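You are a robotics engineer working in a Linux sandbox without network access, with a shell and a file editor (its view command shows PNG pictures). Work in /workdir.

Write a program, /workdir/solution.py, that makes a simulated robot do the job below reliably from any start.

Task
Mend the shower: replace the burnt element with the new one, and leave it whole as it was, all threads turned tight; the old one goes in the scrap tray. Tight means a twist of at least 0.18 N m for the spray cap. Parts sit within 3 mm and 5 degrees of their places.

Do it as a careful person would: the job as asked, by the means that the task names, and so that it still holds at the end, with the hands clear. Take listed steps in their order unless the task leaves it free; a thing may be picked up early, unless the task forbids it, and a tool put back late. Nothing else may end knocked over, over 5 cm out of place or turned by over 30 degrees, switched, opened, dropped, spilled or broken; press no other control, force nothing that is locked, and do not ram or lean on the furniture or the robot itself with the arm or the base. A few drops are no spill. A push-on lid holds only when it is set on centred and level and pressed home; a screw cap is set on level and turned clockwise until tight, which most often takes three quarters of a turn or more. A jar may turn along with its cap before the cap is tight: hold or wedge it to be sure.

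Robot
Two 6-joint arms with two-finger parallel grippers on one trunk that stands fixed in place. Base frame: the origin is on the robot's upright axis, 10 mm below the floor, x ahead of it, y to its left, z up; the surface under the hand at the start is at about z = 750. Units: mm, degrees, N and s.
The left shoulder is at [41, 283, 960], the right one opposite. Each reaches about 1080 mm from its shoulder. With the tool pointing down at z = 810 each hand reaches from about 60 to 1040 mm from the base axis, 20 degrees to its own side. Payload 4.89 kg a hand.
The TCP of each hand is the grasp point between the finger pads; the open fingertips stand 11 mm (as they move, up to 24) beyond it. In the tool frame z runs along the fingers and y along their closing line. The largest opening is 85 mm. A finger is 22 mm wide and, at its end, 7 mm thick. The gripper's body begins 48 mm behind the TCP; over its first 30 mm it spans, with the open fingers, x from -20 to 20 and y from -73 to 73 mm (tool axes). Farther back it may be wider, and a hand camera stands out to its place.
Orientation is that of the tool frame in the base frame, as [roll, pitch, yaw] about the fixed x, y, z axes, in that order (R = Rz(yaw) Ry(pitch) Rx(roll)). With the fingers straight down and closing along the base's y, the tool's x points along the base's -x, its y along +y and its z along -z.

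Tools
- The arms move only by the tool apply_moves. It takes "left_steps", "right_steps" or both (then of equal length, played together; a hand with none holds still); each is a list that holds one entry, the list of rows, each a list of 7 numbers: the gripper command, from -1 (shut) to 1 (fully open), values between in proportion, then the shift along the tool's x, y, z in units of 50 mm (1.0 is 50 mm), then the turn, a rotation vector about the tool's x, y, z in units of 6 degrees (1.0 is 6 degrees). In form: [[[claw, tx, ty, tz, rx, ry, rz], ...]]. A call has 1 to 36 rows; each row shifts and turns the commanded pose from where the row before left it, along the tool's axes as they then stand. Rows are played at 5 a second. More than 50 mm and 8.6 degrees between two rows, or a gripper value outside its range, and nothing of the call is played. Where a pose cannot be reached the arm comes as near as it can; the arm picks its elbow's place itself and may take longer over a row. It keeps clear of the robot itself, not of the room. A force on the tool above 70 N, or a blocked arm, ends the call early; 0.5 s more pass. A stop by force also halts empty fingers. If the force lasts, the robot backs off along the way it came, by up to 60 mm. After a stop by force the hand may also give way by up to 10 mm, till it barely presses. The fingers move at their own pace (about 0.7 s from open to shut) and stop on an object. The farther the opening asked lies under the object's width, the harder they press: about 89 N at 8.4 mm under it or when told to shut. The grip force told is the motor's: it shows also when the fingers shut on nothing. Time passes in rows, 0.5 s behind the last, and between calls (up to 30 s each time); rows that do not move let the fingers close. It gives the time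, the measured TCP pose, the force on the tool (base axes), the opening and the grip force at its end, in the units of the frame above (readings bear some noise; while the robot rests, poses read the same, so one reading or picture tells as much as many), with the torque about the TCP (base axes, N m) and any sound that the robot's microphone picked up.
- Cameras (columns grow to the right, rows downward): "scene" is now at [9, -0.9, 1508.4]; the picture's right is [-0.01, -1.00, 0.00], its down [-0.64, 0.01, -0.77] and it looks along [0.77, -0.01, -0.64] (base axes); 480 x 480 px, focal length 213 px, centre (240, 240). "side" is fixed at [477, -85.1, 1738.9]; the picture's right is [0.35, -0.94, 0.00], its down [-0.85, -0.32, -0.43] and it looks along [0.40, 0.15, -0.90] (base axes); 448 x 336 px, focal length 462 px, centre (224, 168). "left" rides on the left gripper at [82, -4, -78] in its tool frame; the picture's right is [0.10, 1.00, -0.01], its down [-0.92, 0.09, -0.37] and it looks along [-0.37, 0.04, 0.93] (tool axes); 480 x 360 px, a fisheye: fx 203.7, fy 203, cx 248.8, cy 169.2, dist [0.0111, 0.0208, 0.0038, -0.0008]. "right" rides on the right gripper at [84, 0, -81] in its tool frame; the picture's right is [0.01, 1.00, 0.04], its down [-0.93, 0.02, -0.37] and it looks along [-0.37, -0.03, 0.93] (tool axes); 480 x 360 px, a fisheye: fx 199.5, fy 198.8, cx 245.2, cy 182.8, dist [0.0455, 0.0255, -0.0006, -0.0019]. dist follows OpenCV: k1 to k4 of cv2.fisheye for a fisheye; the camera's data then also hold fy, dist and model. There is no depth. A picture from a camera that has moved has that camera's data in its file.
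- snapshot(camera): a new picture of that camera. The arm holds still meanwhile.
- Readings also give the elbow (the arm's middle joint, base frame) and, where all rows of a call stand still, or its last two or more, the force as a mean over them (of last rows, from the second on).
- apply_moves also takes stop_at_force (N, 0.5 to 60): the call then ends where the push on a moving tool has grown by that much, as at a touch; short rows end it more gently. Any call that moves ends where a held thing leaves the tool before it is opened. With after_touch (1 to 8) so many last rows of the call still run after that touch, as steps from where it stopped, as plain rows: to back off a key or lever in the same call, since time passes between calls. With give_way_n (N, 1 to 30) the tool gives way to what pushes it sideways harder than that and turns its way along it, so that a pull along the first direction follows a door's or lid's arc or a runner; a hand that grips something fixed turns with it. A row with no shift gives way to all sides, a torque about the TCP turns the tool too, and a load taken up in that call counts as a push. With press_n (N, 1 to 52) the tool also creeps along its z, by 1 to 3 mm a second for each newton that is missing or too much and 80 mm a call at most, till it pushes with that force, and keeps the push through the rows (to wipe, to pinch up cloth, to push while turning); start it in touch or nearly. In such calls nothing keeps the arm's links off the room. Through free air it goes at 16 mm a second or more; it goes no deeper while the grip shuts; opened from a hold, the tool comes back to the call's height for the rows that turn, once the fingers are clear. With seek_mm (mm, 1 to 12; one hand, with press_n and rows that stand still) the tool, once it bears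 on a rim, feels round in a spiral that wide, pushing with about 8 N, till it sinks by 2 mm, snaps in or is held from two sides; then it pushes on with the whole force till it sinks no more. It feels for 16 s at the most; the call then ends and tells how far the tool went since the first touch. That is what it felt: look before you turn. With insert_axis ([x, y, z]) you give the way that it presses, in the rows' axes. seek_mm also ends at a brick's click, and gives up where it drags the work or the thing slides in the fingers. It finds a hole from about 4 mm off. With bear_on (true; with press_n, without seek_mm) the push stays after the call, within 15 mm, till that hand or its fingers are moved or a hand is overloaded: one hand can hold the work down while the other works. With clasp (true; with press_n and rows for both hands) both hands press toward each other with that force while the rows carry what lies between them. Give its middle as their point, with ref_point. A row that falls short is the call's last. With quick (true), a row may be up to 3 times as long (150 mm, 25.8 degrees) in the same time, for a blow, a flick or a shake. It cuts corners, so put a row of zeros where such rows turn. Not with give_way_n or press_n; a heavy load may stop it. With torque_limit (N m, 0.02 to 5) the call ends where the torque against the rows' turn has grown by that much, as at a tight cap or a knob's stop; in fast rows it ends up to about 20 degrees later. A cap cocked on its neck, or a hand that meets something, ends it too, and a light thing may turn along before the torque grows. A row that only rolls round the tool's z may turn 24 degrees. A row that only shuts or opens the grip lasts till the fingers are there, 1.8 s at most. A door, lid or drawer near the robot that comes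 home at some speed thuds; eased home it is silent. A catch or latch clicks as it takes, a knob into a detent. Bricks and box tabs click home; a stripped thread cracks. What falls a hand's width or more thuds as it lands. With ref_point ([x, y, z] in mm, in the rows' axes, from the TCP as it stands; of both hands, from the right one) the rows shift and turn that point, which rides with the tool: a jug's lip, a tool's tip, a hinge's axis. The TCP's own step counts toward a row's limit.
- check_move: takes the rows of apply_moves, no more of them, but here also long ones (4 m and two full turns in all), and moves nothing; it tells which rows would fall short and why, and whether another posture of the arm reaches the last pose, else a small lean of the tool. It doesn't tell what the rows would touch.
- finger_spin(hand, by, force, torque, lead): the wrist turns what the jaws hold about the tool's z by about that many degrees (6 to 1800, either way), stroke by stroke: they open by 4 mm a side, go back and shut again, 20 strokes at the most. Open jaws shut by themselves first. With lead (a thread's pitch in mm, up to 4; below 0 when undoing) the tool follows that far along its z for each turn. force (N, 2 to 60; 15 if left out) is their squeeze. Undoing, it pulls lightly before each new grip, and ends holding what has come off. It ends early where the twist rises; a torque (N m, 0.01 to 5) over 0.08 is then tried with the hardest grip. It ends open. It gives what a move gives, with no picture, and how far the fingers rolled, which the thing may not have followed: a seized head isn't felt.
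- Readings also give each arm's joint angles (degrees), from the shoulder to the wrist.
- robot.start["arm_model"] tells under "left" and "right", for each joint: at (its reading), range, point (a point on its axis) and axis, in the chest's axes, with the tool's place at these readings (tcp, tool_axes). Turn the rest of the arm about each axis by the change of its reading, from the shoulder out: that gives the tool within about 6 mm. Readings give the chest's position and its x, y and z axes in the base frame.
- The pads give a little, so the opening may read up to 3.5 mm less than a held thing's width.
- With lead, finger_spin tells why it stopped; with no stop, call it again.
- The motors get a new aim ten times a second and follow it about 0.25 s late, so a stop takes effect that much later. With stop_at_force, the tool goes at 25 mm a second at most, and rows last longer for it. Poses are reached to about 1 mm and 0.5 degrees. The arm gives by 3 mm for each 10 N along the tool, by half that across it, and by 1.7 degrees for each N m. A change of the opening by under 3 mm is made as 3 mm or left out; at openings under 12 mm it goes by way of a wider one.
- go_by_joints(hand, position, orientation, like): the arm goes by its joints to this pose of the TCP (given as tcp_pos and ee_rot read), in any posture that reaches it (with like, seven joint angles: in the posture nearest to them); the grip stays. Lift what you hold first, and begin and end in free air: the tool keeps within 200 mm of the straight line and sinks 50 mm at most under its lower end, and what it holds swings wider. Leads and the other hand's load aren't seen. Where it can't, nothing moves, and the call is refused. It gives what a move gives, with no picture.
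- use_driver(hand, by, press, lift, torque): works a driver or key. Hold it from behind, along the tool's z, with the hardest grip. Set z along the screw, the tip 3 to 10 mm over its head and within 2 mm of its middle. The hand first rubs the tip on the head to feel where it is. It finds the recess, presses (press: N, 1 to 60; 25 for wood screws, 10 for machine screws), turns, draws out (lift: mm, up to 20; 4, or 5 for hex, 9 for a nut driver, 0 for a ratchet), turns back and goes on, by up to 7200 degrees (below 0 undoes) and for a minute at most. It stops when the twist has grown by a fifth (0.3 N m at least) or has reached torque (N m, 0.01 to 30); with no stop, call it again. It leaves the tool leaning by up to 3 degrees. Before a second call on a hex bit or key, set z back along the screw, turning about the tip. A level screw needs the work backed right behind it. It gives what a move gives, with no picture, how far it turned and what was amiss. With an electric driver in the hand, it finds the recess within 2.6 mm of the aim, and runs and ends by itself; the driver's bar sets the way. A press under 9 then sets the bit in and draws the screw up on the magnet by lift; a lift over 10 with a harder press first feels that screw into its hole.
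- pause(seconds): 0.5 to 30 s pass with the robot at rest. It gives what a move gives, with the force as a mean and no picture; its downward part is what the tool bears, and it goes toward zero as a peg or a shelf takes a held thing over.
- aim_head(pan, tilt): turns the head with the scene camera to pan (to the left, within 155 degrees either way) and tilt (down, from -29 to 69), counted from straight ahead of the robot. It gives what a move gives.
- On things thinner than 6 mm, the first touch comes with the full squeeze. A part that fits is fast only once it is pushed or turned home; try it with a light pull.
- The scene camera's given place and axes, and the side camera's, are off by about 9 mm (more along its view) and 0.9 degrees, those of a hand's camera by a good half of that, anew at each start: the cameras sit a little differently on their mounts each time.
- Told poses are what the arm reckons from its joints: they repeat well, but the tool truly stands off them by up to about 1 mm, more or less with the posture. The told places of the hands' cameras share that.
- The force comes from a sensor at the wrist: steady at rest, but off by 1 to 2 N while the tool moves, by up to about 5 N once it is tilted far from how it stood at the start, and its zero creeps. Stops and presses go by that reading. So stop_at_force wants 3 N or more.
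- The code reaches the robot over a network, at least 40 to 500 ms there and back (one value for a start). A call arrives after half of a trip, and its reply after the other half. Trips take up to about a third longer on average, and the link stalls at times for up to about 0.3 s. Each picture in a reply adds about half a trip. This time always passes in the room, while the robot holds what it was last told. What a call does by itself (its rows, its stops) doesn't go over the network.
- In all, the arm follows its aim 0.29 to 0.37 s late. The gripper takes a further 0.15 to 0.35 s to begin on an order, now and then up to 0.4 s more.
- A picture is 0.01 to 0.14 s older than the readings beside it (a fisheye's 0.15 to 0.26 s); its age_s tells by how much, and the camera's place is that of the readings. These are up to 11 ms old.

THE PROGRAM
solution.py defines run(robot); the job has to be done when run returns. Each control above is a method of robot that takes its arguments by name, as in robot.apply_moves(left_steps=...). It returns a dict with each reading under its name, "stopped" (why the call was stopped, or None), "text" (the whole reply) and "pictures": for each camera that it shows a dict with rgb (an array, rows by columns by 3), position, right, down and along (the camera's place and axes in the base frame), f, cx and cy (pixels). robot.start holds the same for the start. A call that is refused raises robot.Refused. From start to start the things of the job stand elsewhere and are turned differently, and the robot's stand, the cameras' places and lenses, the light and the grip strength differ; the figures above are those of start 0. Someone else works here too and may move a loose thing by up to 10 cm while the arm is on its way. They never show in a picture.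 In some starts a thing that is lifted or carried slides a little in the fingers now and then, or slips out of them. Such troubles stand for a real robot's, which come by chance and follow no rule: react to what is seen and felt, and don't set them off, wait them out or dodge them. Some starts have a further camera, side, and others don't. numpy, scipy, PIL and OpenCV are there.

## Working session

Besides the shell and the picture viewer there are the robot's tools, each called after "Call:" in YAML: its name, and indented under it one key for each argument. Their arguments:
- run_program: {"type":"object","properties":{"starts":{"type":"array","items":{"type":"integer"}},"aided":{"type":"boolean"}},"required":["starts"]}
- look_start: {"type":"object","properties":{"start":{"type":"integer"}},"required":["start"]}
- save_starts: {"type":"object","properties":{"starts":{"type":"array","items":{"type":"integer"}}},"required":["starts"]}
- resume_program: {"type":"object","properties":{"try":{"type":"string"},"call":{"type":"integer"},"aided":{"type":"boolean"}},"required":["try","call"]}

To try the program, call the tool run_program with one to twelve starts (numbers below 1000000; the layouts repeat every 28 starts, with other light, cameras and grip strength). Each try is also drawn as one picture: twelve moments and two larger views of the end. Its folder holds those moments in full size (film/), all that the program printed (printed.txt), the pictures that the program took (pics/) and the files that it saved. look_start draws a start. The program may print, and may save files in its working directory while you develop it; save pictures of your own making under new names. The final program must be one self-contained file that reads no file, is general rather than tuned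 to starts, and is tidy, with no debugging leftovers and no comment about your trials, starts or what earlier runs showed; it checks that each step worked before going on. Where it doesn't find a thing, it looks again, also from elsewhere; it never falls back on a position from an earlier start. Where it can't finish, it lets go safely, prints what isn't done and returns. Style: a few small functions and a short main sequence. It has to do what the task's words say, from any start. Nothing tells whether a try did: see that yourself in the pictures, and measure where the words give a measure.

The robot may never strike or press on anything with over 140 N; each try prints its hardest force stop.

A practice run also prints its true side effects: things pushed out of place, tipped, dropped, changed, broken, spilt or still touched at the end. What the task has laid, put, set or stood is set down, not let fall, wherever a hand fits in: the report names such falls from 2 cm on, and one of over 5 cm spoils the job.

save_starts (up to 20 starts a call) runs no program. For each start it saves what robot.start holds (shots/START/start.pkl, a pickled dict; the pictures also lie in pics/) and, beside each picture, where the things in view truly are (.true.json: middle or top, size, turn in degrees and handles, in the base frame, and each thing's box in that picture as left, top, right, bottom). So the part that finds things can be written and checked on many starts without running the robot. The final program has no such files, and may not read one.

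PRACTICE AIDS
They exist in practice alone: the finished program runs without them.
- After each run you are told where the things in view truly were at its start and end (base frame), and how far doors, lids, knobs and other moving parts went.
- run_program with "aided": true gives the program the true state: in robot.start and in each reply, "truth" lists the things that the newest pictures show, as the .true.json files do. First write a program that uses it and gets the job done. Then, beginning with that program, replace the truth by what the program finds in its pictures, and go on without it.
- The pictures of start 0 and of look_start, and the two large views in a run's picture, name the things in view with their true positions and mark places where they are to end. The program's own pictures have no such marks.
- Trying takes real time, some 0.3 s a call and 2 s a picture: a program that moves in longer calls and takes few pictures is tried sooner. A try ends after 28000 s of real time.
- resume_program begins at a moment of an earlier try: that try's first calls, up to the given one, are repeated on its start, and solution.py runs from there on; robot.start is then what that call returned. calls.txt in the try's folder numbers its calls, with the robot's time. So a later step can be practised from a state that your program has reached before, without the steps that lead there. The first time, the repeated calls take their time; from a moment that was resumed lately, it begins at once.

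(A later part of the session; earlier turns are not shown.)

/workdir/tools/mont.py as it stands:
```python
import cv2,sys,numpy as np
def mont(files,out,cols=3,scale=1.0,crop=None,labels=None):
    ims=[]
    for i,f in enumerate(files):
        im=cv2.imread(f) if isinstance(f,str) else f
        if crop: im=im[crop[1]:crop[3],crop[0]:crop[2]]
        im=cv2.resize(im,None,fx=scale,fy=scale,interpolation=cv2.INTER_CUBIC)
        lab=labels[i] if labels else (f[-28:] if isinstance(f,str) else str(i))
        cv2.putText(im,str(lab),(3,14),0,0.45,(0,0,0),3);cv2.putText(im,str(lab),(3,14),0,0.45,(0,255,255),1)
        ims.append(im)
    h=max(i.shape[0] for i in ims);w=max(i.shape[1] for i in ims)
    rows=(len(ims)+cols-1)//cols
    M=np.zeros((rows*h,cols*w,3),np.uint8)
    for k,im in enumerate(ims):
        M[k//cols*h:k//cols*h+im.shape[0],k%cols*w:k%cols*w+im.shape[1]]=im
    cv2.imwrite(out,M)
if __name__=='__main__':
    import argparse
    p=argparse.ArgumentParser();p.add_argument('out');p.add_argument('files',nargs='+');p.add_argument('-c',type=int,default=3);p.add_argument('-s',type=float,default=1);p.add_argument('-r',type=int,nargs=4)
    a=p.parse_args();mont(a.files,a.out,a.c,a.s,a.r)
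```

```bash
cd /workdir && cat src/g_job.py; cat tools/build.sh; ls tools runs
```

```text
# ---------------------------------------------------------------- work at the shower

PITCH = 2.5
TIGHT = .45


def free_yaws(hand, top):
    """The widest range of yaw, up to 240 degrees, through which a hand on the cap has room to turn."""
    yaws = np.arange(-200, 201, 10)
    room = np.min([hand.room(np.array([down(top + h * Z, yaw) for yaw in yaws]), False) for h in (-20, 40)], axis=0)
    spans = [(a, b) for a in range(len(yaws)) for b in range(a + 6, min(a + 25, len(yaws)))]
    a, b = max(spans, key=lambda s: s[1] - s[0] + min(room[s[0]:s[1] + 1].min(), 12) - abs(sum(s) - 40) / 20)
    return yaws[a], yaws[b]


def look_around(bench, place, sides=(1, 0, -1)):
    """Pictures of the shower from some sides, with the working hand at a place over it."""
    hand, views = bench.worker, []
    bench.other(hand).rest()
    hand.opening = OPEN
    for side in sides:
        hand.travel(down(place, np.mean(bench.yaws) + side * min(np.ptp(bench.yaws) / 2, 90)))
        views.append(hand.look())
    return views


def height_in_shower(bench, part):
    """Looks how far a part stands over its seat in the shower; None if it is not there."""
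    seat = bench.seat(part)
    match, seen = part.fit(look_around(bench, origin(seat) + 40 * Z, (1, -1)), seat, AXIAL)
    if match > MATCH:
        part.pose = seen
        return seen[2, 3] - seat[2, 3]


def check_seated(bench, part):
    height = height_in_shower(bench, part)
    if height is None or abs(height) > 3:
        raise Trouble(f'the {part.name} is not in its seat')


def reach_in(bench, part, yaw):
    """Takes hold of a part that stands in the shower."""
    hand = bench.worker
    part.pose = down(at_height(origin(bench.socket), part.pose[2, 3]), yaw)
    hand.opening = min(part.width + 28, OPEN)
    hand.travel(part.pose @ pose(-38 * Z))
    hand.take(part, part.pose @ pose(part.depth * Z))


def lift_out(hand, force):
    """Pulls the load up and clear of the shower."""
    part = hand.load
    if hand.feel(pose((hand.bench.seat(part)[2, 3] + part.rise - part.pose[2, 3]) * Z) @ hand.pose, force, 3):
        hand.let_go(part)
        raise Trouble(f'the {part.name} is stuck')


def holds_fast(hand):
    """Tries the load with a light pull."""
    return hand.feel(pose(7 * Z) @ hand.pose, 5, 1)


def twist(hand, by, **options):
    """Turns the hand about the shower's axis, following the thread; tells whether it was stopped."""
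    centre, angles = origin(hand.bench.socket), np.linspace(0, by, int(abs(by) / 7.5) + 2)[1:]
    return hand.play([pose(centre + PITCH * a / 360 * Z) @ turn(a * Z) @ pose(-centre) @ hand.pose for a in angles],
                     **options)


def regrip(hand, yaw):
    part = hand.load
    top = down(at_height(origin(hand.bench.socket), part.pose[2, 3]), yaw)
    hand.release(part)
    hand.move(top @ pose(part.depth * Z))
    part.pose = top
    hand.grasp(part)


def unscrew(bench):
    """Turns the cap until it comes free, and lifts it off."""
    hand, (first, last) = bench.worker, bench.yaws
    reach_in(bench, bench.cap, first)
    for _ in range(0, 1800, last - first):
        twist(hand, last - first)
        if not holds_fast(hand):
            break
        regrip(hand, first)
    lift_out(hand, 10)


def tighten(hand):
    """Turns the cap on by small steps until the wrist feels that it is tight."""
    regrip(hand, np.mean(hand.bench.yaws))
    slack = hand.torque[2]
    for _ in range(25):
        twist(hand, -.8)
        if hand.torque[2] - slack > TIGHT:
            return True
    return False


def roomiest(hand, targets):
    """Of some poses of the load in the shower, the one that leaves the hand the most room."""
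    poses = np.array(targets) @ inv(hand.hold)
    room = np.min([hand.room(pose(h * Z) @ poses, False) for h in (0, 50)], axis=0)
    turns = [norm(turn_between(down(Z, np.mean(hand.bench.yaws)), T)) for T in poses]
    return targets[np.argmax(np.minimum(room, 15) - np.array(turns) / 60)]


# ---------------------------------------------------------------- the steps of the job

def survey_table(bench):
    """find the shower and the tray"""
    views = survey(bench)
    for k, hand in enumerate(bench.hands):
        hand.white[:] = np.median([on_table(view, view.rgb) for view in views[k::2]], axis=0)
    views += [View(bench.robot.start['pictures'][hand.name], hand.mount, hand.white) for hand in bench.hands]
    points = calibrate(views, bench.mounts)
    bench.views, bench.table = views, table_height(views)
    bench.relief = relief = Relief(views, points, bench.table)
    centre = np.array([800, 0, bench.table])
    is_board, board, along = spot_oblong(views, centre + 12 * Z, 700, 31, off_board, relief.within)
    is_tray, bench.tray, tray_along = spot_oblong(views, centre + 25 * Z, 700, 3, off_tray, relief.within)
    if is_board < .25 or is_tray < .4:
        raise Trouble('the shower or the tray was not seen')
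    bench.socket = down(at_height(board + 36 * along, bench.table + 72))
    relief.settle(bench.tray, tray_along, (110, 88), 35)
    relief.settle(board + 22 * along, along, (160, 92), 25)
    relief.settle(board - 40 * along, along, (80, 30), 70)
    relief.settle(board + 36 * along, along, (52, 52), 85)
    bench.worker = bench.nearer(origin(bench.socket))


def measure_shower(bench):
    """measure the shower"""
    hand, top = bench.worker, pose(Cap.rise * Z) @ bench.socket
    bench.other(hand).rest()
    match, top, size = spot_holes(hand.look_at(origin(top)), top, 50, np.arange(.88, 1.13, .04))
    if match < MATCH:
        survey_table(bench)
        raise Trouble('the spray cap was not seen')
    bench.yaws = free_yaws(hand, origin(top))
    views = look_around(bench, origin(top) + 40 * Z)
    tops = [origin(spot_holes(view, top, 20, size + np.array([-.03, 0, .03]))[1]) for view in views]
    calibrate(bench.views + views, bench.mounts)
    bench.table = table_height(bench.views, bench.table)
    _, top, size = spot_holes(views[1], down(nearest_to_rays(views, tops)), 6, np.arange(.86, 1.15, .02))
    top, size = fit_holes(views, top, size, [.5, .5, .8, 0, 0, 2, .01])
    bench.parts = bench.cap, bench.cup, bench.burnt, bench.new = [kind(size) for kind in (Cap, Cup, BurntElement, Element)]
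    bench.cap.pose, bench.socket = top, down(origin(top) - bench.cap.rise * Z)
    bench.new.pose = bench.new.find(bench.views, np.array([750, 0, bench.table]), 680, bench.relief.within)[1]
    bench.relief.settle(bench.new.middle, level(heading(axis(bench.new.pose))), (60, 42), 25)


def remove_cap(bench):
    """unscrew the spray cap"""
    hand, cap = bench.worker, bench.cap
    if not hand.load and height_in_shower(bench, cap) is not None:
        unscrew(bench)
    if hand.load:
        park(hand)
        bench.table = cap.pose[2, 3] - cap.length
    else:
        locate(bench, cap)


def remove_cup(bench):
    """lift the heating cup off"""
    hand, cup = bench.worker, bench.cup
    if not hand.load and height_in_shower(bench, cup) is not None:
        reach_in(bench, cup, np.mean(bench.yaws))
        lift_out(hand, 25)
    if hand.load:
        park(hand)
    else:
        locate(bench, cup)


def pull_burnt(bench):
    """pull the burnt element out"""
    bench.burnt.pose = bench.seat(bench.burnt)
    look_around(bench, origin(bench.burnt.pose) + 40 * Z, (1, -1))
    reach_in(bench, bench.burnt, np.mean(bench.yaws))
    lift_out(bench.worker, 60)


def scrap_burnt(bench):
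    """lay the burnt element in the scrap tray"""
    hand = bench.holder(bench.burnt)
    if resting_pose(hand, [(0, at_height(bench.tray, bench.table + 4))]) is None:
        hand_over(hand, bench.other(hand))
        hand.rest()
        hand = bench.other(hand)
    for _ in range(3):
        was = bench.tray
        match, bench.tray, _ = spot_oblong([hand.look_at(was + 30 * Z)], was, 260, 3, off_tray, bench.relief.within)
        if norm(bench.tray - was) < 20:
            break
    set_down(hand, [(0, at_height(bench.tray, bench.table + 4))])
    hand.look_at(bench.tray)


def measure_socket(bench):
    """find the socket's holes"""
    match, socket = fit_socket(look_around(bench, origin(bench.socket) + 60 * Z), bench.socket, bench.new.size)
    if match < MATCH:
        raise Trouble('the socket was not seen')
    bench.socket = socket


def fit_element(bench):
    """plug the new element in"""
    hand, new = bench.worker, bench.new
    fetch(bench, new)
    pins = measure_element(hand)
    goal = bring(hand, roomiest(hand, [bench.seat(new) @ turn((roll - pins) * Z) for roll in (0, 180)]), 38)
    hand.lower(pose(8 * Z) @ goal, 11)
    if hand.pose[2, 3] > goal[2, 3] + 4:
        hand.play(rest=10, press_n=10, seek_mm=4)
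    if hand.pose[2, 3] < goal[2, 3] + 4:
        for push in (30, 52):
            hand.play(rest=10, press_n=push)
            if 'snap' in hand.heard:
                break
        hand.play(rest=5, press_n=1)
    if not holds_fast(hand):
        lift_out(hand, 30)
        raise Trouble('the new element did not go home')
    hand.let_go(new)
    check_seated(bench, new)


def fit_cup(bench):
    """put the heating cup back"""
    hand, cup = bench.worker, bench.cup
    fetch(bench, cup)
    goal = bring(hand, down(origin(bench.seat(cup)), np.mean(bench.yaws)), cup.length + 10)
    hand.lower(pose(12 * Z) @ goal, 18)
    if hand.pose[2, 3] > goal[2, 3] + 4:
        hand.play(rest=10, press_n=8, seek_mm=4)
    if hand.pose[2, 3] > goal[2, 3] + 4:
        lift_out(hand, 25)
        raise Trouble('the heating cup did not go down into its seat')
    hand.let_go(cup)
    check_seated(bench, cup)


def fit_cap(bench):
    """screw the spray cap on"""
    hand, cap, (first, last) = bench.worker, bench.cap, bench.yaws
    fetch(bench, cap)
    goal = bring(hand, down(origin(bench.seat(cap)), last), cap.length + 10)
    hand.lower(pose(12 * Z) @ goal, 12)
    for _ in range(0, 1500, last - first):
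        if twist(hand, first - last, press_n=5, torque_limit=.3):
            break
        regrip(hand, last)
    tight = tighten(hand)
    hand.let_go(cap)
    check_seated(bench, cap)
    if not tight:
        raise Trouble('the spray cap did not get tight')


def stand_clear(bench):
    """take the hands away"""
    for hand in bench.hands:
        if hand.load:
            park(hand)
        if hand.pose[2, 3] < ROUGH_TABLE + TALLEST:
            hand.rest()


STEPS = (survey_table, measure_shower, remove_cap, remove_cup, pull_burnt, scrap_burnt, measure_socket,
         fit_element, fit_cup, fit_cap)


def attempt(step, bench, tries=2):
    """Does a step, beginning it anew after a trouble; tells whether it got done."""
    for _ in range(tries):
        try:
            step(bench)
            return True
        except (Trouble, bench.robot.Refused) as trouble:
            print(f'Trying to {step.__doc__}: {trouble}.')
    return False


def run(robot):
    bench = Bench(robot)
    left_over = list(itertools.dropwhile(lambda step: attempt(step, bench), STEPS))
    attempt(stand_clear, bench)
    print('Not done: ' + ', '.join(step.__doc__ for step in left_over) if left_over else 'The shower is mended.')
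#!/bin/bash
cd /workdir; cat src/*.py > solution.py; [ "$1" = final ] || cat tools/debug_tail.py >> solution.py
python3 -c "import solution" && python3 -m pyflakes solution.py 2>/dev/null; wc -l solution.py
runs:
003_start3
004_start3
005_start3
006_start3
008_start3
009_start3
010_start3
011_start3
012_start0
012_start12
012_start17
012_start18
012_start20
012_start24
012_start26
012_start27
012_start4
012_start5
012_start7
012_start9
015_start11
015_start2
016_start11
016_start2
017_start1
017_start10
017_start13
017_start2
017_start6
017_start8

tools:
build.sh
debug_tail.py
dev.py
ed.py
lg.sh
ls.py
mont.py
show_survey.py
```

```bash
cd /workdir && cat tools/debug_tail.py tools/dev.py tools/ed.py tools/lg.sh; ls runs/017_start8 runs/017_start8/film; cat runs/017_start8/printed.txt | tail -20; nproc
```

```text
# ======== development wrapper (not part of the final program)
import pickle, traceback, sys, time
np.set_printoptions(suppress=True, precision=1, linewidth=200)
_LOG = []
def _log(*a): _LOG.append(' '.join(str(x) for x in a))
def _T(T): return 'None' if T is None else '%s ax%s' % (np.round(origin(T), 1), np.round(np.degrees(np.arcsin(np.clip(axis(T), -1, 1))), 1))
def _where():
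    f = sys._getframe(2); o = []
    while f:
        n = f.f_code.co_name
        if f.f_globals is globals() and n[0] not in '_<' and n not in ('play', 'run', 'follow', 'look', 'attempt'): o.append(n)
        f = f.f_back
    return '/'.join(o[::-1])
class _Rec:
    def __init__(s, robot): s.r = robot; s.start = robot.start; s.Refused = robot.Refused; s.calls = []; s.last = {}
    def __getattr__(s, name):
        def _call(**k):
            try: r = getattr(s.r, name)(**k)
            except s.Refused as e:
                s.calls.append((name, k, str(e))); _log('REFUSED', e); raise
            s.calls.append((name, k, r)); n = len(s.calls)
            if name == 'snapshot':
                t = r.get('truth') or []
                t = t.get('things', []) if isinstance(t, dict) else t
                _log(n, _where(), 'SNAP', k['camera'], '; '.join('%s %s y%s t%s' % (x['name'][:9], [int(c) for c in x['centre']], int(x['yaw']), x['tilt']) for x in t if any(w in x['name'] for w in ('element', 'cap', 'cup'))))
            else:
                h = 'left' if 'left_steps' in k or k.get('hand') == 'left' else 'right'
                extra = [l for l in r['text'].split('\n') if not l.startswith(('left_', 'right_', 'chest', 'head ', 'time_s', 'left joints', 'right joints', 'hardest', 'stops so', 'stopped in'))]
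                _log(n, 't%.0f' % r['time_s'], _where(), h[0].upper(), len(k.get(h + '_steps', [[]])[0]), {a: b for a, b in k.items() if 'steps' not in a} or '', np.array(r[h + '_tcp_pos']), np.array(r[h + '_ee_rot']),
                     'F', np.array(r[h + '_contact_force']), 'Tz', r[h + '_torque'][2], 'w', r[h + '_gripper_width'], 'g', r[h + '_grasp_force'], ('STOP ' + r['stopped'][11:150]) if r['stopped'] else '', extra or '')
            if name != 'snapshot': s.watch(n, r)
            return r
        return _call
    def watch(s, n, r):
        t = r.get('truth') or []
        for x in (t.get('things', []) if isinstance(t, dict) else t):
            if 'centre' not in x: continue
            c = np.array(x['centre'], float); now = ('base', c, x['tilt'])
            for h in ('left', 'right'):
                T = pose(r[h + '_tcp_pos'], Rotation.from_euler('xyz', r[h + '_ee_rot'], degrees=True).as_matrix())
                ld = _B and _B[0].hands[h == 'right'].load
                if ld and ld.name == x['name']: now = (h, origin(inv(T) @ pose(c)), x['tilt'])
            was = s.last.get(x['name'])
            if was and was[0] == now[0] and norm(was[1] - now[1]) > (2.2 if now[0] != 'base' else 4):
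                _log('   !!', 'MOVED' if now[0] == 'base' else 'SLID', x['name'], now[0], was[1], was[2], '->', now[1], now[2], 'at', n, _where())
            s.last[x['name']] = now
_B = []
_binit = Bench.__init__
def _b2(s, r): _binit(s, r); _B[:] = [s]
Bench.__init__ = _b2
def _spy(owner, name, show):
    f = owner[name] if isinstance(owner, dict) else owner.__dict__[name]
    def _g(*a, **k):
        r = f(*a, **k); _log('   >', name, show(r, *a)); return r
    if isinstance(owner, dict): owner[name] = _g
    else: setattr(owner, name, _g)
for _c in (Part, Cap):
    for _n in ('fit', 'find'):
        if _n in _c.__dict__: _spy(_c, _n, lambda r, s, v, T, *a: '%s %.2f mid %s' % (s.name, r[0], _T(r[1] @ s.to_middle)) + (' d %s %s' % (np.round(origin(inv(T @ s.to_middle) @ r[1] @ s.to_middle), 1), np.round(turn_between(T, r[1]), 1)) if np.ndim(T) == 2 else ''))
_spy(globals(), 'inspect', lambda r, h, *a: '%s was %s' % (_T(r), _T(h.hold)) if not isinstance(r, (bool, np.bool_)) else '%s %s' % (r, _T(h.hold)))
_spy(globals(), 'measure_element', lambda r, h: '%s roll %s' % (_T(h.hold), r))
_spy(globals(), 'height_in_shower', lambda r, b, p: '%s %s' % (p.name, r))
_spy(globals(), 'fit_socket', lambda r, v, T, s: '%.3f %s hd %.0f guess %s' % (r[0], _T(r[1]), heading(r[1][:3, 0]), _T(T)))
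for _n in ('free_yaws', 'meeting_place', 'table_height'): _spy(globals(), _n, lambda r, *a: r)
_spy(globals(), 'fit_holes', lambda r, v, *a: '%s size %.3f' % (_T(r[0]), r[1]))
_init = Trouble.__init__
def _tinit(s, *a): _init(s, *a); _log('TROUBLE', _where(), *a)
Trouble.__init__ = _tinit
_run = run
def run(robot):
    rec = _Rec(robot); t0 = time.time()
    try: _run(rec)
    except Exception:
        _log(traceback.format_exc()); print(traceback.format_exc()[-400:])
    if not getattr(robot, 'replay', False) is True:
        open('log.txt', 'w').write('\n'.join(_LOG) + '\n')
        pickle.dump((rec.start, rec.calls), open('calls.pkl', 'wb'))
    print('calls', len(rec.calls), 'real %.0f s cpu %.0f s' % (time.time() - t0, time.process_time()))
import pickle,glob,sys,os,time
sys.path.insert(0,'/workdir/tools')
from mont import mont
def load_src(g,upto='z'):
    for f in sorted(glob.glob('/workdir/src/*.py')):
        if os.path.basename(f)[0]<=upto: exec(compile(open(f).read(),f,'exec'),g)
STARTS=[0,4,5,7,9,12,17,18,20,24,26,27]
def survey(s): return pickle.load(open(f'/workdir/runs/012_start{s}/data.pkl','rb'))
import numpy as np
np.set_printoptions(suppress=True,precision=2,linewidth=160)
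def views_of(s,g,tags=None):
    data,T=survey(s); f=f'/workdir/v/mounts{s}.npy'
    M=np.load(f) if os.path.exists(f) else np.zeros((2,6)); V=[]; Wh=np.ones((2,3))
    for d in data:
        if d['cam'] in('left','right'):
            v=g['View'](d['pic'],M[int(d['cam']=='right')],Wh[int(d['cam']=='right')]); v.tag=d['tag']; v.cam=d['cam']; v.tool=(d['p'],d['R']); V.append(v)
    if not os.path.exists(f): g['calibrate'](V,M); np.save(f,M)
    for k,c in enumerate(('left','right')): Wh[k]=np.median([g['on_table'](v,v.rgb) for v in V if v.cam==c and v.tag=='survey'],0)
    return [v for v in V if tags is None or v.tag in tags],T,M
import json
def saved():
    for f in sorted(glob.glob('/workdir/shots/*/start.pkl'),key=lambda f:int(f.split('/')[-2])):
        s=int(f.split('/')[-2]); T={}
        for j in glob.glob(f'/workdir/shots/{s}/pics/*.true.json'):
            t=json.load(open(j)); t=t.get('things',t) if isinstance(t,dict) else t
            for x in t: T[x['name']]=x
        yield s,f,T
class Done(BaseException): pass
class Replay:
    """Feeds recorded replies back to the program; stops after `upto` calls or when the calls differ."""
    class Refused(Exception): pass
    def __init__(s,run,upto=10**9):
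        s.start,s.calls=pickle.load(open(glob.glob(f'/workdir/runs/{run}*/calls.pkl')[0] if '_' not in run else f'/workdir/runs/{run}/calls.pkl','rb')); s.n=0; s.upto=upto
    def __getattr__(s,name):
        def f(**k):
            if s.n>=min(s.upto,len(s.calls)) or s.calls[s.n][0]!=name: raise Done()
            s.n+=1; return s.calls[s.n-1][2]
        return f
def bench_of(run,g):
    """Bench after the measuring steps of a recorded run, view(n) for call n, truth(n), tool(n,hand)."""
    r=Replay(run); b=g['Bench'](r); f=f'/workdir/runs/{run}/cal.pkl'
    def view(n):
        (c,p),=r.calls[n-1][2]['pictures'].items(); h=b.hands[int(c=='right')]; v=g['View'](p,h.mount,h.white); v.cam=c; return v
    def truth(n):
        t=r.calls[n-1][2].get('truth') or []; t=t.get('things',[]) if isinstance(t,dict) else t
        return {x['name']:x for x in t}
    def tool(n,name):
        for m in range(n-1,-1,-1):
            if r.calls[m][0]!='snapshot':
                h=b.hands[int(name=='right')]; h.read(r.calls[m][2]); return h.pose
    if os.path.exists(f): m,w,b.table,b.size,b.socket=pickle.load(open(f,'rb'))
    else:
        b.size=1
        try: g['survey_table'](b); g['measure_shower'](b); b.size=b.cap.size
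        except (Done,g['Trouble']) as e: print('replay ended at',r.n,repr(e))
        m,w=b.mounts.copy(),[h.white.copy() for h in b.hands]; pickle.dump((m,w,b.table,b.size,b.socket),open(f,'wb'))
    b.mounts[:]=m
    for h,x in zip(b.hands,w): h.white[:]=x
    return b,view,truth,tool
def crop(g,v,p,half=50,k=3,img=None,outl=(),pts=()):
    import cv2
    im=v.rgb[:,:,::-1] if img is None else cv2.cvtColor(np.uint8(np.clip(img,0,1)*255),cv2.COLOR_GRAY2BGR)
    im=cv2.resize(np.ascontiguousarray(im),None,fx=k,fy=k,interpolation=cv2.INTER_CUBIC); P=lambda q:np.int32(np.rint(k*v.project(q)+(k-1)/2))
    for part,T in outl:
        for a,b,rr,_ in part.pieces: cv2.polylines(im,[cv2.convexHull(P(g['placed'](T,np.vstack([rr*g['CIRCLE']+a*g['Z'],rr*g['CIRCLE']+b*g['Z']]))))],True,(0,255,0))
    for q in pts: cv2.circle(im,tuple(map(int,P(q))),1,(255,0,255),-1)
    return cv2.getRectSubPix(im,(2*half*k,)*2,tuple(map(float,P(p))))
def snaps(run,word):
    return [int(l.split()[0]) for l in open(f'/workdir/runs/{run}/log.txt') if ' SNAP ' in l and all(w in l.split()[1] for w in word.split())]
def relief_of(run,g):
    r=Replay(run); b=g['Bench'](r); g['survey_table'](b); g['measure_shower'](b); return b
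def all_truth(run):
    r=Replay(run); T={}
    for c in [(0,0,r.start)]+r.calls[:45]:
        t=c[2].get('truth') or []; t=t.get('things',[]) if isinstance(t,dict) else t
        for x in t: T.setdefault(x['name'],x)
    return T
def draw_relief(r,T={},k=5):
    import cv2
    im=cv2.applyColorMap(np.uint8(r.height/290*255),cv2.COLORMAP_TURBO); im[r.inland==0]//=3
    im=np.ascontiguousarray(cv2.resize(im,None,fx=k,fy=k,interpolation=cv2.INTER_NEAREST)[::-1,::-1]); c0=r.cells[-1,-1]
    for n,x in T.items():
        if 'centre' in x:
            p=(c0-x['centre'])[1::-1]/10*k+k/2; cv2.circle(im,tuple(map(int,p)),3,(255,255,255),-1); cv2.putText(im,'%s %d'%(n[:9],x['foot_top_z'][1]-c0[2]),tuple(map(int,p+[4,0])),0,.35,(255,255,255))
    return im
def sub(f,old,new):
    p='/workdir/src/'+f+'.py' if '/' not in f else f; s=open(p).read(); assert s.count(old)==1,(f,s.count(old),old[:60]); open(p,'w').write(s.replace(old,new))
def span(f,a,b,new):
    p='/workdir/src/'+f+'.py' if '/' not in f else f; s=open(p).read(); i=s.index(a); j=s.index(b,i+1) if b else len(s); open(p,'w').write(s[:i]+new+s[j:])
#!/bin/bash
# compact log: lg.sh run from to
awk -v a=${2:-0} -v b=${3:-9999} '{ if ($1 ~ /^[0-9]+$/) n=$1+0; if (n>=a && n<=b) print }' /workdir/runs/$1/log.txt | grep -v -E '(travel|move|draw_back/move) [LR] 3 ' | sed -E 's/the force on the tool changed by as much as was asked[^[]*/force /; s/\((left|right) hand\)://; s/stop_at_force/saf/; s/ +/ /g; s/\[ /[/g' | cut -c1-${4:-210}
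runs/017_start8:
cal.pkl
calls.pkl
calls.txt
film
film.png
log.txt
pics
printed.txt
solution.py

runs/017_start8/film:
00_0s.png
01_25s.png
02_72s.png
03_107s.png
04_156s.png
05_197s.png
06_283s.png
07_361s.png
08_501s.png
09_622s.png
10_816s.png
11_864s.png
Trying to lift the heating cup off: the heating cup slipped out of the fingers.
Trying to plug the new element in: the new element slipped out of the fingers.
Trying to plug the new element in: the new element was not found.
Not done: plug the new element in, put the heating cup back, screw the spray cap on
calls 424 real 579 s cpu 40 s
2
```

View /workdir/start0/pics/000_side.png

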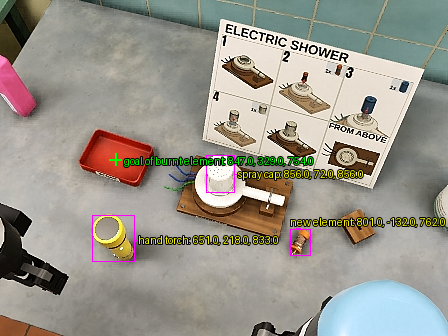

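```bash
cd /workdir && grep -n -E '!!|TROUBLE|left the tool' runs/017_start8/log.txt | cut -c1-260; echo; grep -n -E '!!|TROUBLE|left the tool' runs/017_start{1,2,6,10,13}/log.txt | cut -c1-220
```

```text
138:122 t278 remove_cup/park/set_down/bring/travel L 23  [662.1 641.3 857. ] [-179.8    0.2  179.8] F [ 1.1  0.8 -0.2] Tz -0.01 w 31.5 g 0.0 STOP row 20 (left hand): the held thing left the tool; the commanded pose is now the measured one ['heard: thud']
139:   !! SLID heating cup left [-0.6 -0.9 12.8] 0 -> [-49.6 -13.8  98.2] 90 at 122 remove_cup/park/set_down/bring/travel
140:TROUBLE remove_cup/park/set_down/bring/travel/read the heating cup slipped out of the fingers
216:   !! SLID burnt element left [-0.6 -1.3 38.1] 1 -> [ 0.7  1.4 39.2] 56 at 187 scrap_burnt/set_down/bring/travel
292:250 t530 fit_element/measure_element/show_foot/move L 25  [620.1  46.4 912.3] [-126.7   15.7  168.6] F [ 0.4 -0.9 -2.7] Tz -0.06 w 2.5 g 0.0 STOP row 10 (left hand): the held thing left the tool; the commanded pose is now the measured one ['heard: thud']
293:   !! SLID new element left [-2.1  0.  36.8] 55 -> [447.4 565.6 230.6] 70 at 250 fit_element/measure_element/show_foot/move
294:TROUBLE fit_element/measure_element/show_foot/move/read the new element slipped out of the fingers
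499:TROUBLE fit_element/fetch/locate the new element was not found

runs/017_start2/log.txt:237:TROUBLE fit_element/measure_element the pins of the new element were not seen
runs/017_start6/log.txt:161:TROUBLE measure_socket the socket was not seen
runs/017_start6/log.txt:171:TROUBLE measure_socket the socket was not seen
runs/017_start10/log.txt:254:TROUBLE fit_element/measure_element the pins of the new element were not seen
runs/017_start10/log.txt:283:TROUBLE fit_element/measure_element the pins of the new element were not seen
runs/017_start13/log.txt:174:TROUBLE fit_element/fetch/pick/take the fingers did not get around the new element
runs/017_start13/log.txt:194:TROUBLE fit_element/fetch/pick/take the fingers did not get around the new element
```

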